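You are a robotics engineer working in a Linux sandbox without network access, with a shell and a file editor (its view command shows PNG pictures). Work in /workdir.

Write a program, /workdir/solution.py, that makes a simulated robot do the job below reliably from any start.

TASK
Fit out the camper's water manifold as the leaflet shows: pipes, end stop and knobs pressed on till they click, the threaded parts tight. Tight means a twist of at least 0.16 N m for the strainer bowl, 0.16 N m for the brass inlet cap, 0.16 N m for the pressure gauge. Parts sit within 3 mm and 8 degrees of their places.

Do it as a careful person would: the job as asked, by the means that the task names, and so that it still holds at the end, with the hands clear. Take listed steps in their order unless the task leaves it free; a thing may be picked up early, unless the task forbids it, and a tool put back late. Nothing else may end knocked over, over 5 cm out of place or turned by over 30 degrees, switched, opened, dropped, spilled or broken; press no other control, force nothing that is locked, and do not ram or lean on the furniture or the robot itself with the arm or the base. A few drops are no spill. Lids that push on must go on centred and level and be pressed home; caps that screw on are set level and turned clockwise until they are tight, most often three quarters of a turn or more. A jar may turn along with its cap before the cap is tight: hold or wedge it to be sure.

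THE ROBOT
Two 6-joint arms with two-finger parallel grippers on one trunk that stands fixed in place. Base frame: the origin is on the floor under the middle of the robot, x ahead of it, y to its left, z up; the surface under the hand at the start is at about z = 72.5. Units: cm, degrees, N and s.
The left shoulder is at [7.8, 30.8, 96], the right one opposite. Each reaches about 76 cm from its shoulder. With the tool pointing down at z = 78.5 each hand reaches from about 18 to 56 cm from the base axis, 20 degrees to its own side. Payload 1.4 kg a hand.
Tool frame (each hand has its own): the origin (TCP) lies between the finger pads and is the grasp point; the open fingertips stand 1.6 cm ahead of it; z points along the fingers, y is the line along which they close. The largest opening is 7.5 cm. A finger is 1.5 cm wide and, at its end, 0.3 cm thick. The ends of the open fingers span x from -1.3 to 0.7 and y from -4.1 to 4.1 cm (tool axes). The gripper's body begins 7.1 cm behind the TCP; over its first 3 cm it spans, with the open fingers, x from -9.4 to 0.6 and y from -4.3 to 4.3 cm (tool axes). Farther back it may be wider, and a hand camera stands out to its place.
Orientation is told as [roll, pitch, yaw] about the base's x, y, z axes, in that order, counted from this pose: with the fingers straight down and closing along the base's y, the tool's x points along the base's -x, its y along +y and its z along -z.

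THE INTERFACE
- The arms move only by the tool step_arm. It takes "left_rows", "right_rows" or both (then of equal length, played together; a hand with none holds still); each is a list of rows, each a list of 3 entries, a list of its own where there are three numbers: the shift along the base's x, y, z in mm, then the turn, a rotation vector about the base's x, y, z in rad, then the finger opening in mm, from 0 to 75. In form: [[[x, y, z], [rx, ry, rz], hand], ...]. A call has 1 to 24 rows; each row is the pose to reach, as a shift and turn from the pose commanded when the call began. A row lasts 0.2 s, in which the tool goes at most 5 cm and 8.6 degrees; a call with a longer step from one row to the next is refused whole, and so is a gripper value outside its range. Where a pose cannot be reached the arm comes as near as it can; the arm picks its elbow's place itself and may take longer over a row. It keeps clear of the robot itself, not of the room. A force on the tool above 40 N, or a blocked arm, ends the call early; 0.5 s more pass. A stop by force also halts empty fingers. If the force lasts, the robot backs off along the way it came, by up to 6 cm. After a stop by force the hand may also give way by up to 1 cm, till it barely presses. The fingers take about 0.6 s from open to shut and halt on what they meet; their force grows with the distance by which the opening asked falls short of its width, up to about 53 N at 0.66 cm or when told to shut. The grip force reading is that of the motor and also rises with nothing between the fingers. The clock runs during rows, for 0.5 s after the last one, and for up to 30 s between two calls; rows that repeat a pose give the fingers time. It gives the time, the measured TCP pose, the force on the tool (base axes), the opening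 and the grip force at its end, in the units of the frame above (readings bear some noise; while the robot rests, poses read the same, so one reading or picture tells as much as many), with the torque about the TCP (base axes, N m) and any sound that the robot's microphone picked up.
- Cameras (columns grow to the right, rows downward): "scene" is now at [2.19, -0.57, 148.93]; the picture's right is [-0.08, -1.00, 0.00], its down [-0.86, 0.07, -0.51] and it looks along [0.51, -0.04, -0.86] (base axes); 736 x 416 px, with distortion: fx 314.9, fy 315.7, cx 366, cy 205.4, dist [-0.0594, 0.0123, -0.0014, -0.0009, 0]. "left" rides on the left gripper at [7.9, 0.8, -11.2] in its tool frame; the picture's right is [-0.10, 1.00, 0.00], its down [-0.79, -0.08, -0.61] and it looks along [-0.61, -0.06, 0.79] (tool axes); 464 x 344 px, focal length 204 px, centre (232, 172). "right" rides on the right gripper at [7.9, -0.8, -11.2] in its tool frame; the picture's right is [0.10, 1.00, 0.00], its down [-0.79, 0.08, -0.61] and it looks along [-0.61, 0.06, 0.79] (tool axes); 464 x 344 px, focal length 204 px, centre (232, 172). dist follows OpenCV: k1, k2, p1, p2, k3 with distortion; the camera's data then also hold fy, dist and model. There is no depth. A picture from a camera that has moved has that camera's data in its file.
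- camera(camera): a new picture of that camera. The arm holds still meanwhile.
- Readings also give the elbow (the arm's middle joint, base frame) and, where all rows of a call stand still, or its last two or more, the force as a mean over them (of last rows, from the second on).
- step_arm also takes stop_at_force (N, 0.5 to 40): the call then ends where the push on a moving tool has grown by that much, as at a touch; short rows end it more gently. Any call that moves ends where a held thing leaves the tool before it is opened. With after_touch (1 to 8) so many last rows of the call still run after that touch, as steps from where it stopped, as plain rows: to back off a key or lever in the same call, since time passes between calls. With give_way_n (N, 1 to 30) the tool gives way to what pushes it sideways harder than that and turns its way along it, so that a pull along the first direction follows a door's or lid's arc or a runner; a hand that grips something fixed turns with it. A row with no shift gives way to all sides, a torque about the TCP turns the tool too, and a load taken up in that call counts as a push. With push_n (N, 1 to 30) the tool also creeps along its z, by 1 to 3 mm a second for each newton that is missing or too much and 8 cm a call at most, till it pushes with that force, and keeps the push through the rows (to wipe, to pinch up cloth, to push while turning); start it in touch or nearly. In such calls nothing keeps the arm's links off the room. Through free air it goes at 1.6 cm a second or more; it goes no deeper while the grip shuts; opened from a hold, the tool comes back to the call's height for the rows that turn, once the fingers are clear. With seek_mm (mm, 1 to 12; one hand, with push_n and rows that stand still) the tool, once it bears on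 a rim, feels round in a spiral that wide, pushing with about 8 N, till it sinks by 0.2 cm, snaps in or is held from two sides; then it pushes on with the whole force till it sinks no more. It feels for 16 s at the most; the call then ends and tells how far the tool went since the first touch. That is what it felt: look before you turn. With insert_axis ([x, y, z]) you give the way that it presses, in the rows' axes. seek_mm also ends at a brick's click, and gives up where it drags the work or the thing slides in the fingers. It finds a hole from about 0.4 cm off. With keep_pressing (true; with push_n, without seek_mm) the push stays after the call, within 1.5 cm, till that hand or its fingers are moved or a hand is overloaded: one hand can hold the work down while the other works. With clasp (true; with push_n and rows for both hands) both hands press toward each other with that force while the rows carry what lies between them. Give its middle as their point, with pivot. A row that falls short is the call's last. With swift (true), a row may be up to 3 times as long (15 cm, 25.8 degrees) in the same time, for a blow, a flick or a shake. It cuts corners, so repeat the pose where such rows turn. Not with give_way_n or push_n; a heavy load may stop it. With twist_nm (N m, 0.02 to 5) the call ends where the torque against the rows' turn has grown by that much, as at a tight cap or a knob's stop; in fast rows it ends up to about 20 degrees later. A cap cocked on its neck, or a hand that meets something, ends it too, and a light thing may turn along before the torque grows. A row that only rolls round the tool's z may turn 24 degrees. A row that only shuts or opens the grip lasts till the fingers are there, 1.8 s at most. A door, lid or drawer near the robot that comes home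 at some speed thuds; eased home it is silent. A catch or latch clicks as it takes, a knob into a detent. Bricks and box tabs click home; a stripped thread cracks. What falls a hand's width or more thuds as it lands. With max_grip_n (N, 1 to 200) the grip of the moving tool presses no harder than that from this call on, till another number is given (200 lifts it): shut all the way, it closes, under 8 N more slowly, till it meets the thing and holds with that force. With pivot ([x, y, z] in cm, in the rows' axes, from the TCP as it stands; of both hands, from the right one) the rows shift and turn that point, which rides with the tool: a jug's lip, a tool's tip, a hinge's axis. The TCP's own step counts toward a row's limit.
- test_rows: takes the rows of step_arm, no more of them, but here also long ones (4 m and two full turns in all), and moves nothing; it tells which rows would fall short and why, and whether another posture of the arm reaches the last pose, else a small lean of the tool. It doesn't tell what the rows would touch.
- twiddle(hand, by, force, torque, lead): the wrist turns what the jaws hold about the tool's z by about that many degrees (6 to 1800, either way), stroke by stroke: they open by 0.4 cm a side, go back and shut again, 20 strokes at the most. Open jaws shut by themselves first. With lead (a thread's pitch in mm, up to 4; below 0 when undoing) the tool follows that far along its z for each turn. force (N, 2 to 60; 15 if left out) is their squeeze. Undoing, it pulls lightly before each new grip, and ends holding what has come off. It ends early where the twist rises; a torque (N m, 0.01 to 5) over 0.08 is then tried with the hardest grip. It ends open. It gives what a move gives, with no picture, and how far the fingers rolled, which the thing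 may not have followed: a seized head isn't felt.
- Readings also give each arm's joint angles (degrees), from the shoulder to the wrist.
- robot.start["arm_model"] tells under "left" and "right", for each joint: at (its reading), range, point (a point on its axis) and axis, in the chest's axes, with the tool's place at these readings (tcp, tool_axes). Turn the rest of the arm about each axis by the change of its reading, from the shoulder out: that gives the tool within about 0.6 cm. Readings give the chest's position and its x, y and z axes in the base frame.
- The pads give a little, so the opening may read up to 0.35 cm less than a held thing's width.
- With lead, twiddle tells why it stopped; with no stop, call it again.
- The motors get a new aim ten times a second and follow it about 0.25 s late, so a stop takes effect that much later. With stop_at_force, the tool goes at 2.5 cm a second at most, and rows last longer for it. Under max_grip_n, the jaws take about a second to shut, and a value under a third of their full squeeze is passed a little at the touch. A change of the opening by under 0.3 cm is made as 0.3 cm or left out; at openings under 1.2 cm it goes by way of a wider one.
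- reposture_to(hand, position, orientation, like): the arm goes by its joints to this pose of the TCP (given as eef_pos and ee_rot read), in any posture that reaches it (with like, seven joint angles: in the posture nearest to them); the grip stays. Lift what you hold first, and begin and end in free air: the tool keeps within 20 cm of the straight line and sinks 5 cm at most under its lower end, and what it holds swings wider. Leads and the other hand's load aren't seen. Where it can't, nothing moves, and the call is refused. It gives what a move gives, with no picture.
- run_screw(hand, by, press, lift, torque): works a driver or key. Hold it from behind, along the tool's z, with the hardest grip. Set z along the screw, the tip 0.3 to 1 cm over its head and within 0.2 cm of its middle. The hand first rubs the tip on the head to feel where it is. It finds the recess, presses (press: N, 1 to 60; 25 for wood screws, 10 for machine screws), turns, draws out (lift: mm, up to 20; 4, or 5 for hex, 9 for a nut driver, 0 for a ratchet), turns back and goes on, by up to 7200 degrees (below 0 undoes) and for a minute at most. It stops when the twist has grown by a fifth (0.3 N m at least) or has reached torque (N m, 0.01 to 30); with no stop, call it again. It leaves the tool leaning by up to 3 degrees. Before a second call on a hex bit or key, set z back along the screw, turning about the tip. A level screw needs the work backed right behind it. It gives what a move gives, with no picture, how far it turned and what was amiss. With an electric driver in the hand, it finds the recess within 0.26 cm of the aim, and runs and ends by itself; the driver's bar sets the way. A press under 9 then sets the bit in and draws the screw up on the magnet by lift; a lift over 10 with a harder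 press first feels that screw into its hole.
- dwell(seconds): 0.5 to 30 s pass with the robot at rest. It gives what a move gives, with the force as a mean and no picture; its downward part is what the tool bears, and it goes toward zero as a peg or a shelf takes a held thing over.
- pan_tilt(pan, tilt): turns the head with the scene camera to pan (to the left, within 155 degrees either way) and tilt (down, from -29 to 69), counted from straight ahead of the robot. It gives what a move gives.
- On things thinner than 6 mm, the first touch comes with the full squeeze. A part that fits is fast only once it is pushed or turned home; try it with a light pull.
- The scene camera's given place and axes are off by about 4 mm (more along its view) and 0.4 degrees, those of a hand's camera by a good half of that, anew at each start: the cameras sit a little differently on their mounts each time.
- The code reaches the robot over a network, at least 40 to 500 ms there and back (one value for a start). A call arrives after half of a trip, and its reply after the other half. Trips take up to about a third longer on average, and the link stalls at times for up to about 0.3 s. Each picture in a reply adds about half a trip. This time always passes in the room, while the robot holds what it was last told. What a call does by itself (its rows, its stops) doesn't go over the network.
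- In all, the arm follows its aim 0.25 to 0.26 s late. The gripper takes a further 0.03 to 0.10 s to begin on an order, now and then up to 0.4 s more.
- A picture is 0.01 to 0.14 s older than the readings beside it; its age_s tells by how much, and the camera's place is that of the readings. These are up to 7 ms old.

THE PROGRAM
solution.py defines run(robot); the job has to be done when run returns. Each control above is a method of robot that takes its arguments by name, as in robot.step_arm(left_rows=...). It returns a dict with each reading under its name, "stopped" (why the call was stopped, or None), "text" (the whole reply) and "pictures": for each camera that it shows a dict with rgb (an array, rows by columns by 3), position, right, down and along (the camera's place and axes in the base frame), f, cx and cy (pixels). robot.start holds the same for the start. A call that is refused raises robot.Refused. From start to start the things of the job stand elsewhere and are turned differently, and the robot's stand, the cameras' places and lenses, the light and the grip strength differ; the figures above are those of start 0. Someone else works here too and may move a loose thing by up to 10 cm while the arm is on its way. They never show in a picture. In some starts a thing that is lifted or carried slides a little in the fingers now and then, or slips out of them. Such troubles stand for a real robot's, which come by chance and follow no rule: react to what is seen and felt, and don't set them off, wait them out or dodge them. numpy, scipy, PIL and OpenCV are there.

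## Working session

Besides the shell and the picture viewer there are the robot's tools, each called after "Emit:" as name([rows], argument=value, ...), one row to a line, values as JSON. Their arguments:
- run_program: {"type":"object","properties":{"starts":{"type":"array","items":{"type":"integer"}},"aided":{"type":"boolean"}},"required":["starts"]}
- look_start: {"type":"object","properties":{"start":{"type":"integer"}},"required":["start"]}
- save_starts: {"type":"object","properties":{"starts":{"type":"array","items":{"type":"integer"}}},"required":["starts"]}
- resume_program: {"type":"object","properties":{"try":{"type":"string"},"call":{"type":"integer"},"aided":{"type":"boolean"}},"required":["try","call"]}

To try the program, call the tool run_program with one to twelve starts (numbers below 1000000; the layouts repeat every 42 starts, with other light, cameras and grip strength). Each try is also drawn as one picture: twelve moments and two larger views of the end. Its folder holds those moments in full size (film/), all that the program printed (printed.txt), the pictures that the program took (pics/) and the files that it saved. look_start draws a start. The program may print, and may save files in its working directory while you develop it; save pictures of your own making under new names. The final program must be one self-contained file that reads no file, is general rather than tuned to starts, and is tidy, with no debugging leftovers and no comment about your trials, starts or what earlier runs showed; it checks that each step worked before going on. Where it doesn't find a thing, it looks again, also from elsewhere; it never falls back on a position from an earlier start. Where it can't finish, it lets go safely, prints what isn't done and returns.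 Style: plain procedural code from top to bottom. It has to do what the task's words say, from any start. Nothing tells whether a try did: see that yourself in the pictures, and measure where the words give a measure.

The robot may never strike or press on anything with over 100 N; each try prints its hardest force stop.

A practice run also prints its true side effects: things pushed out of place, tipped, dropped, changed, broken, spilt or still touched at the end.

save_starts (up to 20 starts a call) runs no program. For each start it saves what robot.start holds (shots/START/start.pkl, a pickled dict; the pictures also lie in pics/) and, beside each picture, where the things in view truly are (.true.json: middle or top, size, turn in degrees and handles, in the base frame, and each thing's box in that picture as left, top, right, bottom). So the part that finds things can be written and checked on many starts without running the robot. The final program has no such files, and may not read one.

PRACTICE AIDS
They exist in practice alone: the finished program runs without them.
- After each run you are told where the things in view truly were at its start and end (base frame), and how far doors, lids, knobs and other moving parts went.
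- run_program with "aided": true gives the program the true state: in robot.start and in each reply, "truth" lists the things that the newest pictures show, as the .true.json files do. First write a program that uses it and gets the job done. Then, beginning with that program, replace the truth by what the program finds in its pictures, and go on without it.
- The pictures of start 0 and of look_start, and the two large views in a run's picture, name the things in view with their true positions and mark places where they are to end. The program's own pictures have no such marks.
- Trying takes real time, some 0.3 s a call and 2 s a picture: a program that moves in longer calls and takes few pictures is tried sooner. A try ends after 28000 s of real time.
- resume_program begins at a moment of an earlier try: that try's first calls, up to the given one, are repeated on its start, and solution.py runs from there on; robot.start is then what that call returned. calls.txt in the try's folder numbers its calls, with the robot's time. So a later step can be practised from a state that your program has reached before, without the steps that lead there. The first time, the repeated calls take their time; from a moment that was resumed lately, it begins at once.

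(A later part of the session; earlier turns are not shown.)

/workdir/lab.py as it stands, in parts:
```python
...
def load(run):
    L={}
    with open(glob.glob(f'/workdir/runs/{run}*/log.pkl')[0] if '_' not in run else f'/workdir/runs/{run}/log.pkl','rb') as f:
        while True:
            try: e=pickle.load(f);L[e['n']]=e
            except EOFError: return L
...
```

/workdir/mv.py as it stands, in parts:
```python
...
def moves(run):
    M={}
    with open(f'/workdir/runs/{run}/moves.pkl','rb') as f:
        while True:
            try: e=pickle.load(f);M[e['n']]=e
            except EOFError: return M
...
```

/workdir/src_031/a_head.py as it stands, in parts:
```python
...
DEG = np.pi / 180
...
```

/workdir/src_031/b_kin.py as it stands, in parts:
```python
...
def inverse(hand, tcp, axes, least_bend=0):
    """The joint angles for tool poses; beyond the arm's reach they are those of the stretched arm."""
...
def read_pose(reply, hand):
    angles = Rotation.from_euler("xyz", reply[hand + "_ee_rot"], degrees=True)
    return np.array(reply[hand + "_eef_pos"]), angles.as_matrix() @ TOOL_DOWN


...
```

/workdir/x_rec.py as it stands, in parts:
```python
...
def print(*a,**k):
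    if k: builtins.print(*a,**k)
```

```bash
cd /workdir && cat src/c_vis.py
```

```text
# ---------------------------------------------------------------- fitting outlines to pictures

OPPONENT = np.array([[0.3, 0.4, 0.3], [0.7, -0.7, 0], [0.4, 0.4, -0.8]])

# A part's pose, the share of its outline that matches, by what length that outweighs the rest, and its pixels.
Fit = namedtuple("Fit", "foot axis share worth pixels")


def new_view(picture):
    """A picture without distortion, with its camera's data."""
    image, f = picture["rgb"].astype(np.float32), picture["f"]
    if "dist" in picture:
        ideal = np.array([[f, 0, picture["cx"]], [0, f, picture["cy"]], [0, 0, 1]])
        real = ideal + np.diag([0, picture["fy"] - f, 0])
        maps = cv2.initUndistortRectifyMap(real, np.array(picture["dist"]), None, ideal, image.shape[1::-1], cv2.CV_32F)
        image = cv2.remap(image, *maps, cv2.INTER_CUBIC)
    axes = np.array([picture["right"], picture["down"], picture["along"]]).T
    return {"image": image, "f": f, "centre": np.array([picture["cx"], picture["cy"]]) - 0.5, "blocks": [],
            "at": np.array(picture["position"], float), "axes": turn(turn_vector(axes)),
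            "free": np.ones(image.shape[:2], np.float32), "load": NO_DRUMS}


def project(view, points):
    seen = (points - view["at"]) @ view["axes"]
    return seen[..., :2] / np.maximum(seen[..., 2:], 0.1) * view["f"] + view["centre"]


def rays(view, pixels):
    flat = (pixels - view["centre"]) / view["f"]
    return unit(np.concatenate([flat, np.ones_like(flat[..., :1])], -1) @ view["axes"].T)


def on_level(view, pixels, height):
    """Where the rays through these pixels meet a level plane."""
    ways = rays(view, np.asarray(pixels, float))
    return view["at"] + ways * (height - view["at"][2]) / np.minimum(ways[..., 2:], -1e-3)


def sample(image, pixels):
    """The image's values at a two-dimensional array of pixels; zero outside."""
    return cv2.remap(image, pixels.astype(np.float32), None, cv2.INTER_LINEAR, borderValue=0)


def cast(view, pixels, drums, blocks):
    """The depth and colour that the drums and blocks would show at these pixels."""
    ways = rays(view, pixels)
    axes = drums[:, 3:6] - drums[:, :3]
    offset = view["at"] - drums[:, :3]
    start, rate = (offset * unit(axes)).sum(1), ways @ unit(axes).T + 1e-9
    a, b, c = 1.000001 - rate ** 2, ways @ offset.T - rate * start, (offset ** 2).sum(1) - start ** 2
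    outer, inner = [np.sqrt(np.maximum(b * b - a * (c - drums[:, k] ** 2), 0)) for k in (6, 7)]
    ends = -start / rate, (norm(axes) - start) / rate
    entry = np.maximum((-b - outer) / a, np.minimum(*ends))
    in_bore = np.abs(entry * a + b) < inner
    entry = np.where(in_bore, (inner - b) / a, entry)
    entry[(entry >= np.minimum((outer - b) / a, np.maximum(*ends))) | (entry < 0)] = 1e4
    ray, nearest = np.arange(len(ways)), entry.argmin(1)
    depth = entry[ray, nearest]
    axis, reached = unit(axes)[nearest], offset[nearest] + depth[:, None] * ways
    upward = np.where(depth == np.minimum(*ends)[ray, nearest], -np.sign(rate[ray, nearest]) * axis[:, 2],
                      unit(reached - axis * (reached * axis).sum(1, keepdims=True))[:, 2])
    colour = np.where(upward[:, None] > 0.45, drums[nearest, 8:11], drums[nearest, 11:14])
    colour = np.where(in_bore[ray, nearest, None], BORE_SHADE * drums[nearest, 11:14], colour)
    colour[depth == 1e4] = WOOD
    for planes, paint in blocks:
        rate = ways @ planes[:, :3].T + 1e-9
        meet = -(planes[:, :3] @ view["at"] + planes[:, 3]) / rate
        entry = np.where(rate < 0, meet, 0).max(1)
        hit = (entry < np.where(rate > 0, meet, 1e4).min(1)) & (entry < depth)
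        depth[hit], colour[hit] = entry[hit], paint
    return depth, colour


def outline(view, drums, spacing):
    """Points on the drums' edges, as rows of place, tangent and the shift that rounds a corner off."""
    rows = [np.zeros((0, 9))]
    for row in drums:
        start, end, radius = row[:3], row[3:6], row[6]
        axis, to_lens = unit(end - start), view["at"] - (start + end) / 2
        density = view["f"] / max(norm(to_lens), 12) / spacing
        across = to_lens - (to_lens @ axis) * axis
        front, side = unit(across), np.cross(axis, unit(across))
        angles = np.linspace(0, 2 * np.pi, max(int(6.3 * radius * density), 10), endpoint=False)[:, None]
        out, tangent = np.cos(angles) * front + np.sin(angles) * side, np.cos(angles) * side - np.sin(angles) * front
        for wanted, middle, rim, corner in ((row[14], end, radius, out + axis), (row[15], start, radius, out - axis),
                                            (row[17], end, row[7], axis - out), (row[17], start, row[7], -axis - out)):
            if wanted:
                normal = unit(np.cross(tangent, middle + rim * out - view["at"]))
                jut = (normal * corner).sum(1, keepdims=True)
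                rows.append(np.c_[middle + rim * out, tangent, -0.09 * normal * (jut - np.clip(jut, -1, 1))])
        lean = radius / max(norm(across), 1e-6)
        count = int(norm(end - start) * density * (front @ unit(to_lens)) + 0.5)
        if row[16] and lean < 1 and count:
            spine = start + (np.arange(count)[:, None] + 0.5) / count * (end - start)
            for sign in (-1, 1):
                flank = radius * (lean * front + sign * np.sqrt(1 - lean ** 2) * side)
                rows.append(np.c_[spine + flank, np.tile(np.r_[axis, 0, 0, 0], (count, 1))])
    return np.vstack(rows)


def plate_outline(origin, axes):
    rows = []
    for along, count in ((0, 20), (1, 46)):
        way, out = np.eye(3)[along], np.eye(3)[1 - along]
        for t in np.linspace(-0.93, 0.93, count):
            rows += [np.r_[origin + axes @ (PLATE * (t * way + sign * out + max(top, 0.3) * UP)), axes @ way,
                           -0.05 * axes @ (sign * out + (2 * top - 1) * UP)] for sign in (-1, 1) for top in (0, 1)]
    return np.array(rows)


def image_normals(view, points, tangents):
    return unit(project(view, points + 0.01 * tangents) - project(view, points))[:, ::-1] * [1, -1]


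def visible_edges(view, rows, drums, blocks):
    """Those outline points that show: place, normal in the picture, and the change of colour to expect."""
    pixels, normals = project(view, rows[:, :3]), image_normals(view, rows[:, :3], rows[:, 3:6])
    keep = sample(view["free"], pixels[:, None] + normals[:, None] * [[-1.5], [0], [1.5]]).min(1) > 0.99
    keep &= (rows[:, :3] - view["at"]) @ view["axes"][:, 2] > 3
    rows, pixels, normals = rows[keep], pixels[keep], normals[keep]
    before, after = [cast(view, pixels + s * normals, drums, blocks + view["blocks"]) for s in (-0.15, 0.15)]
    change = (after[1] - before[1]) @ OPPONENT.T
    keep = np.minimum(before[0], after[0]) > norm(rows[:, :3] - view["at"]) - 0.65
    keep &= norm(change) > 20
    gain = np.clip(70 / (norm(change) + 1), 1, 2.5)
    return (rows[:, :3] + rows[:, 6:])[keep], normals[keep], (unit(change) * gain[:, None])[keep]


def find_edges(view, points, normals, changes, reach):
    """For each point the pixel of the best matching edge along its normal, and a weight."""
    if not len(points):
        return np.zeros((0, 2)), np.zeros(0)
    pixels, steps = project(view, points), np.arange(-reach - 1.5, reach + 1.6, 0.5)
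    line = sample(view["image"], pixels[:, None] + normals[:, None] * steps[:, None]) @ OPPONENT.T
    slope, steps = (line[:, 4:] + line[:, 3:-1] - line[:, 1:-3] - line[:, :-4]) / 2, steps[2:-2]
    agree = np.einsum("nkc,nc->nk", slope, changes)
    score = np.maximum(agree, 0) ** 2 / (norm(slope) * norm(changes)[:, None] + 1e-3)
    best = (score * np.exp(-0.5 * (steps / (reach + 0.5)) ** 2))[:, 1:-1].argmax(1) + 1
    each = np.arange(len(best))
    a, b, c = agree[each, best - 1], agree[each, best], agree[each, best + 1]
    shift = steps[best] + 0.5 * np.clip((c - a) / np.maximum(2 * (2 * b - a - c), 1e-3), -1, 1)
    return pixels + normals * shift[:, None], np.clip((score[each, best] - 4) / 20, 0, 1) * (np.abs(shift) < reach)


def pixel_rates(view, points, normals, pivot):
    """How far each point moves along its normal for a shift (3) and a turn about the pivot (3)."""
    seen = (points - view["at"]) @ view["axes"]
    rate = np.c_[normals, -(normals * seen[:, :2]).sum(1) / seen[:, 2]] * view["f"] / seen[:, 2:] @ view["axes"].T
    return np.c_[rate, np.cross(points - pivot, rate)]


def fit_motion(view, edges_at, pivot, freedom, reaches, start=None):
    """The shift and turn about the pivot that brings an outline onto the picture's edges.

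    The columns of freedom are the motions allowed, each one standard deviation long; edges_at(motion) gives
    the visible edges. Returns the multiples of those columns, their information, and the share and pixels
    of the points that match.
    """
    amounts = np.zeros(freedom.shape[1]) if start is None else start
    for reach in reaches:
        points, normals, changes = edges_at(freedom @ amounts)
        targets, strength = find_edges(view, points, normals, changes, reach)
        rates = pixel_rates(view, points, normals, pivot + (freedom @ amounts)[:3]) @ freedom
        misses = ((targets - project(view, points)) * normals).sum(1)
        for scale in (reach, reach / 2, reach / 3, reach / 3):
            weights = strength / (1 + (misses / scale) ** 2) ** 2
            information = rates.T @ (rates * weights[:, None])
            step = np.linalg.solve(information + np.eye(len(amounts)), rates.T @ (weights * misses) - amounts)
            amounts, misses = amounts + step, misses - rates @ step
    matched = targets[(strength > 0.15) & (np.abs(misses) < 0.9)]
    return amounts, information, len(matched) / max(len(points), 1), matched


def panel_edges(job, view):
    drums, blocks = surroundings(job)
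    rows = np.vstack([outline(view, panel_drums(job["origin"], job["axes"]), 3),
                      plate_outline(job["origin"], job["axes"])])
    return visible_edges(view, rows, np.vstack([drums, view["load"]]), blocks)


def fit_panel(job, view, freedom, reaches, start=None):
    return fit_motion(view, lambda motion: panel_edges(with_panel_moved(job, motion), view),
                      job["origin"], freedom, reaches, start)


def fit_part(job, view, part, foot, axis, freedom, reaches):
    """Refines a part's pose from this guess.

    The part's seeming size says little about its distance, so an extra shift along the view is fitted and dropped.
    """
    others, blocks = surroundings(job, part)
    pivot = foot + axis * KINDS[part["kind"]].grip

    def pose_at(motion):
        return pivot + motion[:3] + turn(motion[3:]) @ (foot - pivot), turn(motion[3:]) @ axis

    def edges_at(motion):
        drums = part_drums(part["kind"], *pose_at(motion))
        if part["state"] == "held" and KINDS[part["kind"]].joint == "click":  # shaded plastic is of one tone
            drums[:, 8:14] = np.tile(drums[:, 8:11] + drums[:, 11:14], 2) / 2
        return visible_edges(view, outline(view, drums, 1), np.vstack([drums, others]), blocks)

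    along = np.r_[0.02 * (pivot - view["at"]), 0, 0, 0]
    amounts, _, share, pixels = fit_motion(view, edges_at, pivot, np.c_[freedom, along], reaches)
    worth = len(pixels) * (1 - 0.45 / share) * norm(pivot - view["at"]) / view["f"] if share else -9
    return Fit(*pose_at(freedom @ amounts[:-1]), share * min(len(pixels) / 25, 1), worth, pixels)


def explains_more(view, kind, fit, former):
    """Whether a fit matches edges that lie clearly off the outline of a former one."""
    known = project(view, outline(view, part_drums(kind, former.foot, former.axis), 1)[:, :3])
    return np.sum(norm(fit.pixels[:, None] - known).min(1) > 2) >= 10


def hand_view(job, arm, picture):
    """A hand's picture with the tool's true pose, and with the hand's own body and load as things in the way."""
    view, width = new_view(picture), job["reply"][arm["hand"] + "_width"]
    read_axes = view["axes"] @ arm["lens axes"].T
    view["joints"] = inverse(arm["hand"], view["at"] - read_axes @ arm["given lens"], read_axes)
    view["tool"] = tcp, axes = true_pose(arm, view["joints"])
    view["at"], view["axes"] = tcp + axes @ arm["lens"], axes @ arm["lens axes"]
    pieces = [tcp + ((piece + [0, width / 2, 0]) * [1, sign, 1]) @ axes.T
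              for sign in (-1, 1) for piece in (FINGER[:6], FINGER[3:])]
    pieces.append(box_corners(tcp + axes @ [-4.3, 0, -10], axes, [5, 7, 4.3]))
    view["blocks"] = [block(points, DARK) for points in pieces]
    covered = np.zeros(view["free"].shape, np.uint8)
    for points in pieces:
        cv2.fillConvexPoly(covered, cv2.convexHull(np.round(project(view, points)).astype(np.int32)), 1)
    view["free"] -= cv2.morphologyEx(covered, cv2.MORPH_GRADIENT, np.ones((3, 3)))
    if arm["held"]:
        foot, axis = arm["held"]["in hand"]
        view["load"] = part_drums(arm["held"]["kind"], tcp + axes @ foot, axes @ axis)
    return view


def panel_motions(job, arm, q):
    """How the panel seems to move in the hand's picture for a change of each of the arm's errors."""
    tcp, axes = true_pose(arm, q)
    columns = []
    for change in 1e-4 * np.eye(15):
        other, other_axes = true_pose(arm, q, arm["errors"] + change)
        spin = axes @ other_axes.T
        columns.append(1e4 * np.r_[tcp + spin @ (job["origin"] - other) - job["origin"], turn_vector(spin)])
    return np.array(columns).T


def ring_marks(view, origin, axes, blur):
    """For the panel's blue and red rings: where the picture has their colour, and their places."""
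    drums = panel_drums(origin, axes)
    red, green, blue = np.moveaxis(view["image"] / (view["image"].sum(2, keepdims=True) + 30), 2, 0)
    return [(np.sqrt(cv2.GaussianBlur(mask.astype(np.float32), None, blur)),
             drums[(drums[:, 8:11] == colour).all(1), 3:6])
            for colour, mask in ((BLUE, blue - red > 0.15), (RED, red - 1.6 * green > 0.12))]


def rough_panel_motion(job, view):
    """The turn of the camera that lays the panel's coloured rings onto those in the picture, as a panel's motion."""
    marks, angles = ring_marks(view, job["origin"], job["axes"], 4), DEG * np.arange(-12, 12.1, 0.6)
    nods = turn([view["axes"] @ [a, b, 0] for a in angles for b in angles])
    spins = np.vstack([nods @ turn(view["axes"][:, 2] * roll) for roll in DEG * np.arange(-14, 15, 2)])
    score = sum(sample(image, project(view, view["at"] + (rings - view["at"]) @ spins.transpose(0, 2, 1))).sum(1)
                for image, rings in marks)
    best = spins[score.argmax()]
    return np.r_[(best - np.eye(3)) @ (job["origin"] - view["at"]), turn_vector(best)]


def locate_hand(job, arm, picture, roughly=False):
    """Learns the arm's errors and the panel's drift from where the panel shows in the hand's picture."""
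    arm["play"] = np.zeros(15)
    slack = np.diag(np.r_[DEG * np.array([0.14, 0.07, 0.07, 0.12, 0.14, 0.12]), 0, 0, 0, 0.04, 0.04, 0.02, 0, 0, 0])
    causes = np.c_[np.linalg.cholesky(arm["doubt"]), slack]
    drift = job["drift"] * np.diag([1, 1, 0, 0, 0, 0.06])
    view = hand_view(job, arm, picture)
    freedom = np.c_[panel_motions(job, arm, view["joints"]) @ causes, drift]
    start = np.linalg.lstsq(freedom, rough_panel_motion(job, view), rcond=None)[0] if roughly else None
    amounts, information, share, pixels = fit_panel(job, view, freedom, (6, 4, 3) if roughly else (5, 3, 2), start)
    trace('locate', arm['hand'], share, len(pixels), 'drift', (drift @ amounts[30:])[[0, 1, 5]] * [10, 10, 57]) if (share < .6 and len(pixels) > 10) or norm(drift @ amounts[30:]) > .15 else 0  # dev
    if share < 0.45 + 0.15 * roughly or len(pixels) < 60:
        return False
    arm["errors"] = arm["errors"] + causes[:, :15] @ amounts[:15]
    arm["play"] = slack @ amounts[15:30]
    move_panel(job, drift @ amounts[30:])
    if not roughly:
        spread = np.linalg.inv(0.3 * information + np.eye(len(amounts)))[:15, :15]
        arm["doubt"] = causes[:, :15] @ spread @ causes[:, :15].T + 0.01 * slack @ slack.T
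        job["drift"] = 0.01
    return True


def locate_lens(arm, picture, width):
    """Finds where the camera sits on the hand from the outline of the fingers."""
    view = new_view(picture)
    view["at"], view["axes"] = arm["lens"], arm["lens axes"]
    points, tangents, outward = [], [], []
    for sign in (-1, 1):
        for start, end, out in (([0.7, 0.3, 1], [0.7, 0.52, -0.3], 1), ([0.7, 0.76, -1.2], [0.7, 1.92, -4], 1),
                                ([-0.65, 0, 1.15], [-2.55, 0, -0.8], -1)):
            line = (np.linspace(start, end, 15) + [0, width / 2, 0]) * [1, sign, 1]
            points += list(line)
            tangents += [unit(line[1] - line[0])] * 15
            outward += [[0, sign * out, 0]] * 15
    points, tangents = np.array(points), np.array(tangents)
    normals = image_normals(view, points, tangents)
    normals *= np.sign(((project(view, points + outward) - project(view, points)) * normals).sum(1))[:, None]
    brighter = np.tile(unit(OPPONENT @ np.subtract(WHITE, DARK)), (len(points), 1))
    freedom = 0.6 * np.eye(6, 3)
    amounts, _, share, _ = fit_motion(view, lambda motion: (points + motion[:3], normals, brighter),
                                      np.zeros(3), freedom, (12, 8, 4, 2))
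    trace('lens', share, freedom @ amounts)  # dev
    if share > 0.6:
        arm["lens"] = arm["lens"] - (freedom @ amounts)[:3]
```

```bash
cd /workdir && cat src/d_find.py; cat lab.py pg.py t42.py
```

```text
# ---------------------------------------------------------------- finding things by their colours and shapes

def likeness(image, colour, shading=0.45):
    """How much each pixel is like a colour, from 0 to 1, with much slack for shading."""
    tones, own = [np.log(np.maximum(values, 0) + 15.0) @ OPPONENT.T for values in (image, colour)]
    slack = [0.6, 0.045, 0.09] if colour == WOOD else np.hypot([shading, 0.05, 0.1], own * [0, 0.4, 0.4])
    return np.exp(-0.5 * (((tones - own) / slack) ** 2).sum(-1)).astype(np.float32)


def on_map(layer, places):
    """The values of one of the table's maps at a two-dimensional array of places."""
    return sample(layer.astype(np.float32), 2 * (places - MAP[0, 0])[..., 1::-1])


def bare(job, view, pixels, without=None):
    """Which of these pixels should show wood, as far as is known."""
    drums, blocks = surroundings(job, without)
    colour = cast(view, pixels.reshape(-1, 2), np.vstack([drums, view["load"]]), blocks + view["blocks"])[1]
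    inside = (np.abs(pixels - view["centre"]) < view["centre"] - 2).all(-1)
    return (colour == WOOD).all(1).reshape(inside.shape) & inside & (
        on_map(job["table"], on_level(view, pixels, TABLE)) > 0.5)


def balance(view, pixels):
    """Scales the picture's colours so that these pixels, most of them wood, have the colour of wood."""
    if pixels.size > 50:
        colours = sample(view["image"], pixels.reshape(-1, 1, 2))[:, 0]
        warmth = colours[:, 0] / np.maximum(colours[:, 2], 10)
        wood = np.median(colours[warmth >= 0.82 * np.percentile(warmth, 75)], axis=0)
        view["image"] *= np.clip(WOOD / np.maximum(wood, 1), 0.4, 2.5)


def best_placing(view, marks, xs, ys, yaws):
    """The place and turn on the table at which marks, each a picture and points, gather most, and their mean."""
    places = np.array([[x, y, TABLE] for x in xs for y in ys])
    scores = np.array([sum(sample(image, project(view, places[:, None] + points @ turn(UP * yaw).T)).mean(1)
                           for image, points in marks) for yaw in yaws]) / len(marks)
    which, where = np.unravel_index(scores.argmax(), scores.shape)
    return places[where], turn(UP * yaws[which]), scores.max()


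def find_panel(job, view):
    """Finds the panel in a picture from the head, and corrects the camera's height and lean by it."""
    origin, axes, _ = best_placing(view, ring_marks(view, np.zeros(3), np.eye(3), 2), np.arange(30, 80, 0.7),
                                   np.arange(-40, 40, 0.7), DEG * np.arange(-40, 41, 4))
    freedom = np.diag([2, 2, 0.5, 0.4 * DEG, 0.4 * DEG, 5 * DEG])
    rough = with_panel_moved(job, np.r_[origin - job["origin"], turn_vector(axes @ job["axes"].T)])
    amounts, _, share, _ = fit_panel(rough, view, freedom, (3, 2, 2, 1.5))
    motion = freedom @ amounts
    trace('panel', share, origin + motion[:3], (turn_vector(axes) + motion[3:]) / DEG)  # dev
    if share < 0.45:
        return False
    origin, axes = origin + LEVEL * motion[:3], turn(UP * motion[3:]) @ axes
    lean = turn(-LEVEL * motion[3:])
    view["at"], view["axes"] = origin + lean @ (view["at"] - origin - UP * motion[:3]), lean @ view["axes"]
    change = np.r_[origin - job["origin"], turn_vector(axes @ job["axes"].T)]
    if norm(change * [1, 1, 0, 0, 0, PLATE[1]]) > 0.5:
        move_panel(job, change)
        job["drift"] = 0.3
    return True


def find_table(view):
    """The map of the table top."""
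    wood = sample(likeness(view["image"], WOOD), project(view, MAP)) > 0.4
    labels = ndimage.label(ndimage.binary_opening(wood, iterations=2))[0]
    cells = np.argwhere(labels == 1 + np.bincount(labels.ravel())[1:].argmax())[:, ::-1].astype(np.int32)
    return cv2.fillConvexPoly(np.zeros(wood.shape, np.uint8), cv2.convexHull(cells), 1)


def find_leaflet(job, view):
    """The corners of the leaflet, whose white sheet begins along a line behind the panel."""
    paper, wood = [cv2.GaussianBlur(likeness(view["image"], colour), None, 0.8) for colour in (PAPER, WOOD)]
    line = np.linspace(LEAFLET[0], LEAFLET[1], 16)
    sides = np.vstack(np.linspace(LEAFLET[:2], LEAFLET[2:4], 12)[1:4])
    inward = np.vstack([np.tile([0.5, 0, 0], (16, 1)), sides * [0, -0.04, 0]])
    marks = [(paper, np.vstack([line, sides]) + inward), (wood, np.vstack([line, sides]) - inward)]
    origin, axes, _ = best_placing(view, marks, job["origin"][0] + np.arange(10, 36, 0.5),
                                   job["origin"][1] + np.arange(-20, 20, 0.7), DEG * np.arange(-24, 25, 1.5))
    trace('leaflet', _, origin - job['origin'], turn_vector(axes)[2] / DEG)  # dev
    return origin + (LEAFLET * [1, 1.02, 1] - [0.2, 0, 0]) @ axes.T


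def floor_under(job, spot):
    """The height of the level top under a spot: the parts board's or the table's."""
    on_board = (np.abs((spot - job["board"][0]) @ job["board"][1]) < BOARD)[:2].all()
    return TABLE + BOARD[2] * on_board


def ways_to_rest(job, kind, view, pixel, floor):
    """Each way in which a part may rest with its middle on this pixel's ray: foot, axis and the top it is on."""
    for axis in resting_axes(KINDS[kind].tilts, 20):
        half, board = axis * length_of(kind) / 2, TABLE + BOARD[2]
        in_hole = on_level(view, pixel, board - HOLE + half[2]) - half
        if kind.endswith("pipe") and axis[2] > 0.9 and floor_under(job, in_hole) == board:
            yield in_hole, axis, board
        else:
            yield on_level(view, pixel, floor + extent(kind, -axis[2]) + half[2]) - half, axis, floor


def match_parts(job, view, pixel, kinds, without=None):
    """Slides drawings of resting parts over the picture round a pixel. Returns each one where it scores best."""
    distance = norm(on_level(view, pixel, TABLE + 1.5) - view["at"])
    close = dict(view, axes=swing(view["axes"][:, 2], rays(view, pixel)) @ view["axes"], f=5 * distance, centre=0)
    grid = np.moveaxis(np.mgrid[-32.0:33, -32:33][::-1], 0, -1)
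    pixels = project(view, view["at"] + 30 * rays(close, grid))
    image = cv2.GaussianBlur(sample(view["image"], pixels), None, 0.6)
    clear = np.float32(ndimage.binary_erosion(bare(job, view, pixels, without), border_value=1))
    wood = likeness(image, WOOD)
    floor = floor_under(job, middle_of(without) if without else on_level(view, pixel, TABLE + BOARD[2] + 0.5))
    found = []
    for kind in kinds:
        drums = part_drums(kind, 0 * UP, UP)
        bores = BORE_SHADE * drums[drums[:, 7] > 0, 11:14]
        paints = {tuple(paint) for paint in (*drums[:, 8:14].reshape(-1, 3), *bores)}
        fits = {paint: likeness(image, paint, 1.0 if without else 0.45) for paint in paints - {STEEL[3:]}}
        fits = {paint: clear * like / (like + 2 * wood + 0.03) for paint, like in fits.items()}
        odd = clear * np.clip(1 - 2.5 * wood, 0, 1) * (0.3 + 0.7 * np.max(list(fits.values()), axis=0))
        for foot, axis, level in ways_to_rest(job, kind, view, pixel, floor) if np.sum(odd > 0.75) > 30 else ():
            colour = cast(close, grid[11:-11, 11:-11].reshape(-1, 2), part_drums(kind, foot, axis),
                          [(np.array([[0, 0, 1, -level]]), WOOD)])[1].reshape(43, 43, 3)
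            masks = {paint: np.float32((colour == paint).all(2)) for paint in fits}
            whole = sum(masks.values())
            hits = sum(cv2.matchTemplate(fits[paint], mask, cv2.TM_CCORR) for paint, mask in masks.items())
            area = cv2.matchTemplate(0.2 + 0.8 * clear, whole, cv2.TM_CCORR)
            spill = cv2.matchTemplate(odd, cv2.dilate(whole, np.ones((9, 9))) - whole, cv2.TM_CCORR)
            _, score, _, shift = cv2.minMaxLoc(hits / (area + spill + 10))
            score -= (0.02 if without else 0.07) * (abs(axis[2] - np.cos(KINDS[kind].tilts[0] * DEG)) > 0.01)
            half = axis * length_of(kind) / 2
            foot = on_level(close, np.subtract(shift, 11), (foot + half)[2]) - half
            found.append({"kind": kind, "foot": foot, "axis": axis, "score": score,
                          "state": "loose", "votes": [], "turned": 0, "done": False})
    return sorted(found, key=lambda part: -part["score"])


def odd_cells(job, view):
    """The map's cells where something unknown hides the wood."""
    pixels = project(view, MAP)
    wood = likeness(cv2.GaussianBlur(view["image"], None, 0.7), WOOD)
    return (sample(wood, pixels) < 0.25) & ndimage.binary_erosion(bare(job, view, pixels))


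def missing_kinds(job):
    kinds = [seat[0] for step in STEPS for seat in step]
    for part in job["parts"]:
        kinds.remove(part["kind"])
    return kinds


def find_parts(job, view):
    """Adds those of the missing parts that show in the picture, the best matches first."""
    nearby = np.abs(MAP[..., 1] - job["origin"][1]) < job["range"]
    heap = cv2.GaussianBlur(np.float32(odd_cells(job, view) & nearby), None, 1.5)
    found = []
    while heap.max() > 0.35 and len(found) < 9000:
        spot = MAP[np.unravel_index(heap.argmax(), heap.shape)]
        heap[norm(MAP - spot) < 2.8] = 0
        found += match_parts(job, view, project(view, spot), set(missing_kinds(job)))
    FOUND[:] = found  # dev
    taken = []
    for part in sorted(found, key=lambda part: -part["score"]):
        if part["score"] > 0.33 and part["kind"] in missing_kinds(job):
            way = middle_of(part) - view["at"]
            if all(angle_between(way, other) * norm(way) > size for other, size in taken):
                taken.append((way, radius_of(part["kind"]) + 1))
                job["parts"].append(part)


def find_board(job, view):
    """The origin and axes of the parts board, whose wood is lighter and more yellow than the table's."""
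    tones = np.log((np.maximum(view["image"], 0) + 15) / np.add(WOOD, 15)) @ OPPONENT.T
    light = np.float32(np.clip(tones @ [2, 0, 4], 0, 1) * (likeness(view["image"], WOOD) > 0.05))
    rim = np.array([[x, y, 1] for x in np.linspace(-1, 1, 9) for y in np.linspace(-1, 1, 7) if 1 in (abs(x), abs(y))])
    origin, yaw = job["origin"], 0
    for spread, step in ((np.array([22, 50, 90 * DEG]), 1.3), (np.array([2, 2, 12 * DEG]), 0.2)):
        inward = np.array([1, 1, 0]) * max(step, 0.35)
        marks = [(light, rim * (BOARD - inward)), (1 - light, rim * (BOARD + inward))]
        ranges = [middle + np.arange(-half, half, size)
                  for middle, half, size in zip((*origin[:2], yaw), spread, (step, step, step / 8))]
        origin, axes, _ = best_placing(view, marks, *ranges)
        yaw = turn_vector(axes)[2]
    return origin, axes


def find_clutter(job, view):
    """Posts that stand for the larger unknown things on the table."""
    cells = ndimage.binary_opening(ndimage.binary_closing(odd_cells(job, view)), iterations=3)
    spots = np.unique(np.round(MAP[cells & (norm(MAP - job["origin"]) < 70)] / 4), axis=0) * 4
    return np.reshape([post(x, y, TABLE, TABLE + 8, 2.5, DARK) for x, y, _ in spots], (-1, 18))


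def take_picture(job, camera):
    reply = job["robot"].camera(camera=camera)
    trace_picture(job, camera, reply)  # dev
    return reply["pictures"][camera]


def look(job, arm):
    """A new picture from a hand, with the camera placed by the panel where that shows, and the colours balanced."""
    picture = take_picture(job, arm["hand"])
    anchored = locate_hand(job, arm, picture)
    view = hand_view(job, arm, picture)
    if not anchored and len(panel_edges(job, view)[0]) > 200:
        job["drift"] = 0.5 * arm["calibrated"]
        anchored = locate_hand(job, arm, picture, roughly=True) and locate_hand(job, arm, picture)
        view = hand_view(job, arm, picture)
    pixels = np.moveaxis(np.mgrid[0:2:0.06, 0:2:0.06], 0, -1) * view["centre"]
    balance(view, pixels[bare(job, view, pixels)])
    return dict(view, anchored=anchored)


def sight_part(job, view, part):
    """Finds a loose part again in a hand's picture. Returns whether the looks so far leave no doubt how it rests.

    Its distance follows from the table's height and, in a flat view, from its seeming size.
    """
    ways = [part]
    for least in (0.2, 0.33):
        ways = match_parts(job, view, project(view, middle_of(ways[0])), [part["kind"]], part)
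        if not ways or ways[0]["score"] < least:
            raise Setback(f"the {part['kind']} is not where it was seen")
    line = unit(middle_of(ways[0]) - view["at"])
    depth = np.r_[line / max(-line[2], 0.3) * (0.1 if view["anchored"] else 0.2), 0, 0, 0]
    freedom = np.c_[np.diag([0.2, 0.2, 0.05, 0.02, 0.02, 0.2]), depth]
    ways = {tuple(way["axis"]): way for way in ways if way["score"] > ways[0]["score"] - 0.25}
    fits = {axis: fit_part(job, view, part, way["foot"], way["axis"], freedom, (6, 5, 3, 2))
            for axis, way in ways.items()}
    part["votes"].append({axis: ways[axis]["score"] + 0.03 * fit.worth for axis, fit in fits.items()})
    tally = {axis: sum(votes.get(axis, min(votes.values()) - 0.1) for votes in part["votes"][-4:]) for axis in fits}
    best = max(tally, key=tally.get)
    foot, axis, share = fits[best][:3]
    if part["kind"] in REVERSIBLE and axis @ part["axis"] < -0.5:
        foot, axis = foot + axis * length_of(part["kind"]), -axis
    agreement = abs if part["kind"] in REVERSIBLE else float
    rivals = [votes for other, votes in tally.items() if agreement(axis @ other) < 0.8]
    tr(job, 'sight', part, foot, axis, ways[best]['score'], share, view['anchored'], 'margin', tally[best] - max(rivals, default=-9))  # dev
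    if share < 0.25 and ways[best]["score"] < 0.5:
        raise Setback(f"what was taken for the {part['kind']} has another outline")
    part.update(foot=LEVEL * foot + UP * ways[best]["foot"], axis=axis, seen=(foot, depth))
    return all(votes < tally[best] - 0.14 for votes in rivals)


import os,sys,glob,json
for _f in sorted(glob.glob('/workdir/src/[a-z]_*.py'))[:1]+['/workdir/src/dev.py']+sorted(glob.glob('/workdir/src/[a-z]_*.py'))[1:]: exec(compile(open(_f).read(),_f,'exec'))
import mont
VERB=[0]
def trace(*a):
    if VERB[0]: print(*a)
def load(run):
    L={}
    with open(glob.glob(f'/workdir/runs/{run}*/log.pkl')[0] if '_' not in run else f'/workdir/runs/{run}/log.pkl','rb') as f:
        while True:
            try: e=pickle.load(f);L[e['n']]=e
            except EOFError: return L
def fix(job):
    c=job['clutter'];job.setdefault('range',53);[a.setdefault('calibrated',a.get('known')) for a in job['arms'].values()]
    if c.shape[1]==15: job['clutter']=np.c_[c[:,:11],c[:,8:]]
    return job
def view_of(e):
    job=copy.deepcopy(e['job']);fix(job)
    class R:
        def camera(s,camera): return dict(pictures={camera:e['pic']},truth=e['truth'])
    job['robot']=R();arm=job['arms'][e['cam']];return job,arm,look(job,arm)
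def trace_picture(job,cam,r): TRUTH[0]=r['truth'] or []
def zoom(view,c,half=3.2,size=400,pts=(),rot=True):
    p=project(view,np.array(c,float));h=half*view['f']/np.linalg.norm(c-view['at']);s=size/2/h*(-1 if rot else 1)
    M=np.array([[s,0,size/2-s*p[0]],[0,s,size/2-s*p[1]]]);im=np.clip(cv2.warpAffine(view['image'],M,(size,size),flags=cv2.INTER_CUBIC),0,255).astype(np.uint8)[...,::-1].copy()
    for P,col in zip(pts,[(0,255,0),(255,0,255),(0,255,255),(255,255,0)]):
        if len(P):
            for u in project(view,P)@M[:,:2].T+M[:,2]: cv2.circle(im,(int(u[0]*16),int(u[1]*16)),12,col,-1,cv2.LINE_AA,4)
    return im
def edge_pts(view,kind,foot,axis):
    d=part_drums(kind,foot,axis);return visible_edges(view,outline(view,d,1.5),d,[])[0]
NAMES={'blue pipe':'blue pipe','red pipe':'red pipe','end stop':'end stop','blue valve knob':'blue knob','red valve knob':'red knob','strainer screen':'screen','strainer bowl':'bowl','brass inlet cap':'cap','pressure gauge':'gauge'}
def layout(s):
    seen={}
    for f in glob.glob(f'/workdir/shots/{s}/pics/*.true.json'):
        for t in json.load(open(f))['things']: seen[(t['name'],tuple(np.round(t['centre'])))]=t
    for f in glob.glob(f'/workdir/runs/014_start{s}/log.pkl'):
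        for e in load(f'014_start{s}').values():
            for t in e['truth']: seen[(t['name'],tuple(np.round(t['centre'])))]=t
    return list(seen.values())
def first_survey(pic):
    job=dict(origin=TABLE*UP,axes=np.eye(3),parts=[],range=53);v=new_view(pic)
    balance(v,project(v,MAP[36:100:4,70:230:4]).reshape(-1,2))
    if not find_panel(job,v): return None,v
    job['table']=find_table(v);job['leaflet']=find_leaflet(job,v);job['board']=find_board(job,v);find_parts(job,v);job['clutter']=find_clutter(job,v)
    return job,v
def true_parts(s,job,v):
    T=layout(s);pn=[t for t in T if t['name']=='manifold panel']
    c=np.array(pn[0]['centre']) if pn else np.r_[np.round((job['origin'][:2]-[4.3,3])/5)*5+[4.35,3],0]
    off=(job['origin']-c)*LEVEL;P=[]
    for t in T:
        if t['name'] in NAMES and not any(norm(middle_of(p)-off-t['centre'])<1.5 for p in P):
            k=NAMES[t['name']];m=t['centre']+off;ax=UP
            if t['tilt']>5:
                ax=max([fit_part(dict(job,parts=[]),v,dict(kind=k,state="loose"),m-a*length_of(k)/2,a,np.diag([.1,.1,.01,.001,.001,.2]),(2,1.5))[1:][::-1] for a in resting_axes([t['tilt']],15)],key=lambda r:r[0])[1]
            P.append(dict(kind=k,foot=m-ax*length_of(k)/2,axis=ax,state='loose'))
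    return P,off

def marked(job,v,p,f,a,half=3.2,size=230):
    others,blocks=surroundings(job,p);d=part_drums(p['kind'],f,a)
    P,N,C=visible_edges(v,outline(v,d,1),np.vstack([d,others]),blocks);T,S=find_edges(v,P,N,C,2)
    ok=(S>.15)&(np.abs(((T-project(v,P))*N).sum(1))<.9)
    return zoom(v,f+a*length_of(p['kind'])/2,half,size,[P[ok],P[~ok]])
from lab import *
# pg.py KIND RUN:n ... : zoom on the true place of a part, with the upright model's visible edges (green matched)
kind=sys.argv[1];ims=[];C={}
NAME={'strainer screen':'screen','strainer bowl':'bowl','brass inlet cap':'cap','pressure gauge':'gauge'}
for a in sys.argv[2:]:
    r,n=a.split(':');n=int(n);L=C[r]=C.get(r) or load(r.replace('_','_start'))
    job,arm,v=view_of(L[n]);p=[p for p in job['parts'] if p['kind']==kind][0]
    t=[t for t in L[n]['truth'] if NAME.get(t['name'],t['name'])==kind]
    c=np.array(t[0]['centre']) if t else middle_of(p)
    f=max([fit_part(job,v,p,c*LEVEL+TABLE*UP+[x,y,0],UP,0.4*np.eye(6,2),(6,3,2)) for x,y in 0.5*np.mgrid[-1:2,-1:2].reshape(2,-1).T],key=lambda f:f.worth)
    z=zoom(v,c,3.8,230);cv2.putText(z,f'{a} {f.share:.2f}',(4,16),0,.5,(0,255,255))
    ims.append(np.vstack([z,zoom(v,c,3.8,230,[edge_pts(v,kind,f.foot,UP)])]))
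ims+=[0*ims[0]]*(-len(ims)%6)
cv2.imwrite('tmp/a.png',np.vstack([np.hstack(ims[i:i+6]) for i in range(0,len(ims),6)]))
from lab import *
import sys,re
rng=np.random.default_rng(0)
def mo(job,view,part,foot):
    fits=[fit_part(job,view,part,foot+[x,y,0],part["axis"],0.4*np.eye(6,2),(6,3,2)) for x,y in 0.8*np.mgrid[-2:3,-2:3].reshape(2,-1).T]
    return max(fits,key=lambda f:f.worth)
for r in sys.argv[1:]:
    L=load(r);o=[]
    for l in open(f'runs/{r}/out.txt'):
        m=re.match(r'\[(\d+)\] sight (.*?) ax \[.*?\] (\S+) (\S+)',l)
        if not m or m[2] not in('gauge','cap','screen','bowl','end stop'): continue
        n=int(m[1]);job,arm,v=view_of(L[n]);p=[p for p in job['parts'] if p['kind']==m[2]][0]
        if p['votes']: continue
        q=[p for p in L[min(k for k in L if k>n)]['job']['parts'] if p['kind']==m[2]]
        if not q: continue
        f=mo(job,v,p,p['foot']);fa=[]
        for _ in range(2):
            a=rng.uniform(0,6.3);g=mo(job,v,p,p['foot']+7*np.array([np.cos(a),np.sin(a),0]));fa.append((g.worth,g.share))
        o.append(f'{m[2][:3]} {m[3]} {f.share:.2f}/{f.worth:.1f} d{norm(f.foot-q[0]["foot"]):.1f} F{max(fa)[1]:.2f}/{max(fa)[0]:.1f};')
    print(r[9:],*o,flush=True)
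```

```bash
cd /workdir && grep -h "out of reach" runs/036*/out.txt runs/031*/out.txt runs/035*/out.txt runs/029*/out.txt runs/028*/out.txt | cut -c1-600 | head -12; grep -c "out of reach" runs/03[156]*/out.txt runs/02[89]*/out.txt | grep -v ':0'
```

```text
(no output)
```

```bash
cd /workdir && ls runs | tail -30 | tr '\n' ' '; cat > t43.py <<'E'
import pickle,glob,sys
for f in sorted(sum([glob.glob(f'runs/{r}*/moves.pkl') for r in sys.argv[1:]],[])):
    with open(f,'rb') as h:
        k=0
        while True:
            try: e=pickle.load(h)
            except EOFError: break
            t=e['r']['text']
            if 'out of reach' in t:
                k+=1
                if k<3: print(f[5:-10],e['n'],e['hand'],e['r']['stopped'],[l[:420] for l in t.split('\n') if 'out of reach' in l])
        if k: print('  total',k)
E
python t43.py 028 029 031 035 036
```

```text
032_start426 032_start427 032_start428 032_start430 032_start437 032_start442 032_start447 032_start457 035_start1010 035_start1012 035_start1015 035_start1016 035_start1018 035_start1020 035_start1031 035_start1034 035_start1035 035_start1041 035_start422 035_start437 036_start1034 036_start1035 036_start63 mock_start12 mock_start14 mock_start18 mock_start20 mock_start21 mock_start33 mock_start9 028_start33 485 left None ["left hand out of reach, approached as far as the arm can: row 1 (row 1: the arm can't take that pose from this posture; short by 0.0 cm and 4.0 degrees)"]
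  total 1
029_start65 624 right None ["right hand out of reach, approached as far as the arm can: row 1 (row 1: the arm can't take that pose from this posture; short by 0.0 cm and 3.0 degrees)"]
  total 1
029_start72 598 right None ["right hand out of reach, approached as far as the arm can: row 1 (row 1: the arm can't take that pose from this posture; short by 0.0 cm and 4.0 degrees)"]
  total 1
031_start36 341 left None ["left hand out of reach, approached as far as the arm can: row 8 (row 8: the arm would meet the robot's body; short by 0.6 cm and 3.0 degrees)"]
031_start36 342 left None ["left hand out of reach, approached as far as the arm can: row 1 (row 1: the arm would meet the robot's body; short by 0.4 cm and 0.0 degrees)"]
  total 6
031_start60 692 right None ["right hand out of reach, approached as far as the arm can: row 1 (row 1: the arm can't take that pose from this posture; short by 0.0 cm and 3.0 degrees)"]
031_start60 699 right None ["right hand out of reach, approached as far as the arm can: row 1 (row 1: the arm can't take that pose from this posture; short by 0.0 cm and 3.0 degrees)"]
  total 2
031_start72 594 right None ["right hand out of reach, approached as far as the arm can: row 1 (row 1: the arm can't take that pose from this posture; short by 0.0 cm and 4.0 degrees)"]
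  total 1
035_start1010 482 left None ["left hand out of reach, approached as far as the arm can: row 1 (row 1: the arm can't take that pose from this posture; short by 0.0 cm and 3.0 degrees)"]
  total 1
036_start1035 73 right None ["right hand out of reach, approached as far as the arm can: row 6 (row 6: the arm would meet the robot's body; short by 0.5 cm and 0.0 degrees)"]
036_start1035 74 right None ["right hand out of reach, approached as far as the arm can: row 2 (row 2: the arm would meet the robot's body; short by 0.6 cm and 0.0 degrees)"]
  total 7
036_start63 72 right None ["right hand out of reach, approached as far as the arm can: row 8 (row 8: the arm would meet the robot's body; short by 0.5 cm and 0.0 degrees)"]
  total 1
```

```bash
cd /workdir && cat > t44.py <<'E'
from lab import *
def moves(r):
    M={}
    with open(f'runs/{r}/moves.pkl','rb') as h:
        while True:
            try: e=pickle.load(h);M[e['n']]=e
            except EOFError: return M
for r,ns in (('035_start1010',range(479,486)),('031_start60',range(690,702)),('031_start36',range(339,352)),('036_start63',range(70,76))):
    M=moves(r);print(r)
    for n in ns:
        if n in M:
            e=M[n];h=e['hand'];q=inverse(h,*read_pose(e['r'],h))
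            print(n,h,e['r']['time_s'],'aim',(e['aim']/DEG).round(1),'diff',((e['aim']-q)/DEG).round(1),[l[-110:] for l in e['r']['text'].split('\n') if not l.startswith(('left_','right_','chest','head','time'))])
E
OMP_NUM_THREADS=1 python t44.py
```

```text
035_start1010
480 left 1488.6 aim [-20.1  58.5 -32.3 -42.9  24.   55.9] diff [ 0.1 -0.2  0.3 -0.5 -0.1 -0.1] ["left joints allow a turn about the tool's z of: [180.0, -60.0]"]
481 left 1490.6 aim [-19.9  57.  -29.3 -46.2  22.5  50.6] diff [ 0.3 -0.2  0.5 -0.9 -1.1 -3.3] ["left joints allow a turn about the tool's z of: [170.0, -60.0]"]
482 left 1492.7 aim [-19.9  57.  -29.3 -46.2  22.5  50.6] diff [ 0.4 -0.3  0.4 -0.8 -1.4 -3.5] ["as the arm can: row 1 (row 1: the arm can't take that pose from this posture; short by 0.0 cm and 3.0 degrees)", "left joints allow a turn about the tool's z of: [180.0, -60.0]"]
483 left 1493.9 aim [-20.2  58.4 -31.9 -42.9  24.   56.2] diff [ 0.2  0.8 -1.  -0.  -1.  -3.2] ["left joints allow a turn about the tool's z of: [180.0, -50.0]"]
484 left 1498.6 aim [-20.2  58.4 -31.9 -42.9  24.   56.2] diff [ 0.3 -0.2 -0.1 -0.9 -1.2 -3.7] ["left joints allow a turn about the tool's z of: [180.0, -50.0]"]
485 left 1503.3 aim [-20.2  58.4 -31.9 -42.9  24.   56.2] diff [ 0.2 -0.2  0.4 -0.8 -0.8 -2.1] ["left joints allow a turn about the tool's z of: [180.0, -60.0]"]
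031_start60
690 right 1984.2 aim [ 29.8  53.4 -21.7 -46.2  28.9  62. ] diff [-0.  -0.  -0.2  0.4  0.1 -0. ] ["right joints allow a turn about the tool's z of: [180.0, -50.0]"]
691 right 1986.0 aim [ 30.1  51.7 -18.1 -50.9  27.3  56.4] diff [ 0.1 -0.4  0.9 -1.5 -0.9 -3.3] ["right joints allow a turn about the tool's z of: [180.0, -60.0]"]
692 right 1987.5 aim [ 30.1  51.7 -18.1 -50.9  27.3  56.4] diff [ 0.2 -0.5  1.  -1.6 -1.  -3.4] ["as the arm can: row 1 (row 1: the arm can't take that pose from this posture; short by 0.0 cm and 3.0 degrees)", "right joints allow a turn about the tool's z of: [180.0, -50.0]"]
693 right 1988.5 aim [ 29.8  53.3 -21.7 -46.2  28.9  62.1] diff [ 0.  -0.3  1.6 -2.1 -0.6 -3.2] ["right joints allow a turn about the tool's z of: [190.0, -50.0]"]
694 right 1992.9 aim [ 29.8  53.3 -21.7 -46.2  28.9  62.1] diff [ 0.2 -0.9  2.2 -2.8 -0.8 -3.5] ["right joints allow a turn about the tool's z of: [190.0, -50.0]"]
696 right 1997.6 aim [ 29.8  53.2 -21.4 -46.4  28.8  62. ] diff [ 0.1 -0.8  1.1 -1.3 -0.5 -2.2] ["right joints allow a turn about the tool's z of: [190.0, -50.0]"]
697 right 1999.0 aim [ 29.7  53.5 -21.9 -45.8  29.   62.9] diff [ 0.  -0.5  0.9 -0.9 -0.2 -1.3] ["right joints allow a turn about the tool's z of: [190.0, -50.0]"]
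698 right 2000.8 aim [ 29.9  52.2 -19.1 -49.5  27.8  58.5] diff [ 0.2 -0.8  1.6 -2.3 -1.4 -4.5] ["right joints allow a turn about the tool's z of: [180.0, -50.0]"]
699 right 2002.2 aim [ 29.9  52.2 -19.1 -49.5  27.8  58.5] diff [ 0.2 -0.9  1.7 -2.6 -1.4 -4.8] ["as the arm can: row 1 (row 1: the arm can't take that pose from this posture; short by 0.0 cm and 3.0 degrees)", "right joints allow a turn about the tool's z of: [190.0, -50.0]"]
700 right 2005.4 aim [ 29.9  49.6 -22.6 -43.4  27.8  58.5] diff [ 0.2 -1.8  1.6 -2.5 -1.2 -4.5] ["right joints allow a turn about the tool's z of: [190.0, -50.0]"]
031_start36
340 left 1003.2 aim [-27.9   5.6  57.2 -79.5  -2.5  -7.8] diff [-0.1  0.6  0.1 -0.3  0.3  0.6] ["left joints allow a turn about the tool's z of: [90.0, -130.0]"]
341 left 1005.6 aim [-27.9  11.2  59.1 -86.8  -2.5  -7.8] diff [-0.3  0.3  0.8 -2.1 -0.1  0.1] ["hed as far as the arm can: row 8 (row 8: the arm would meet the robot's body; short by 0.6 cm and 3.0 degrees)", "left joints allow a turn about the tool's z of: [90.0, 0.0]"]
342 left 1006.5 aim [-27.9  12.6  59.5 -88.6  -2.5  -7.8] diff [-0.2  1.6  1.2 -3.7 -0.2 -0. ] ["hed as far as the arm can: row 1 (row 1: the arm would meet the robot's body; short by 0.4 cm and 0.0 degrees)", "left joints allow a turn about the tool's z of: [90.0, 0.0]"]
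343 left 1007.8 aim [-27.9  12.6  59.5 -88.6  -2.5  -7.8] diff [-0.4  0.5  1.6 -2.7 -0.7 -0.3] ["hed as far as the arm can: row 3 (row 3: the arm would meet the robot's body; short by 0.5 cm and 2.0 degrees)", "left joints allow a turn about the tool's z of: [90.0, 0.0]"]
345 left 1009.6 aim [-27.7  12.4  59.5 -88.4  -2.6  -8. ] diff [-0.6  0.2  1.7 -3.  -0.8 -0.6] ["hed as far as the arm can: row 3 (row 3: the arm would meet the robot's body; short by 0.8 cm and 4.0 degrees)", "left joints allow a turn about the tool's z of: [90.0, 0.0]"]
346 left 1011.3 aim [-27.7  12.4  59.5 -88.4  -2.6  -8. ] diff [-0.8 -0.6  1.9 -2.8 -0.8 -0.8] ["hed as far as the arm can: row 3 (row 3: the arm would meet the robot's body; short by 0.6 cm and 3.0 degrees)", "left joints allow a turn about the tool's z of: [90.0, 0.0]"]
347 left 1012.6 aim [-27.7  12.4  59.5 -88.4  -2.6  -8. ] diff [-0.7 -0.6  1.8 -2.3 -0.9 -0.8] ["hed as far as the arm can: row 3 (row 3: the arm would meet the robot's body; short by 0.6 cm and 2.0 degrees)", "left joints allow a turn about the tool's z of: [90.0, 0.0]"]
348 left 1016.3 aim [-27.6   3.1  55.8 -75.3  -2.4  -7.8] diff [-0.3 -0.9  0.5 -0.8 -0.6 -0.4] ["left joints allow a turn about the tool's z of: [90.0, -130.0]"]
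349 left 1019.6 aim [ 23.5   2.5  34.4 -45.5  -1.1  -4. ] diff [ 0.5 -1.4  0.6 -0.7 -0.2 -0.4] ["left joints allow a turn about the tool's z of: [120.0, -130.0]"]
350 left 1022.9 aim [ 74.6   4.6  10.  -15.1   1.2   1. ] diff [ 0.7 -0.8  1.  -0.9 -0.3 -1. ] ["left joints allow a turn about the tool's z of: [120.0, -120.0]"]
036_start63
70 right 206.2 aim [ 25.8  12.8  55.6 -99.2  -0.7   0.2] diff [ 0.2  0.  -0.2 -0.4 -0.2 -0. ] ["right joints allow a turn about the tool's z of: [120.0, -120.0]"]
72 right 209.1 aim [ 45.1  14.9  52.4 -97.   -9.7 -17. ] diff [ 1.1  0.7 -0.6 -0.  -0.5 -1. ] ["hed as far as the arm can: row 8 (row 8: the arm would meet the robot's body; short by 0.5 cm and 0.0 degrees)", "right joints allow a turn about the tool's z of: [0.0, -140.0]"]
73 right 212.8 aim [   9.2    1.6   69.3 -100.3    6.9   15. ] diff [ 1.2 -0.7  0.7  0.2 -0.6 -0.6] ["right joints allow a turn about the tool's z of: [0.0, -110.0]"]
74 right 215.1 aim [ 25.8  12.8  55.6 -99.2  -0.7   0.2] diff [ 0.8  0.8 -0.4 -0.2 -0.4 -0.8] ["right joints allow a turn about the tool's z of: [120.0, -120.0]"]
75 right 217.5 aim [ 45.1  14.9  52.4 -97.   -9.7 -17. ] diff [ 1.4  0.9 -0.8  0.2 -0.7 -1.3] ["right joints allow a turn about the tool's z of: [0.0, -140.0]"]
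```

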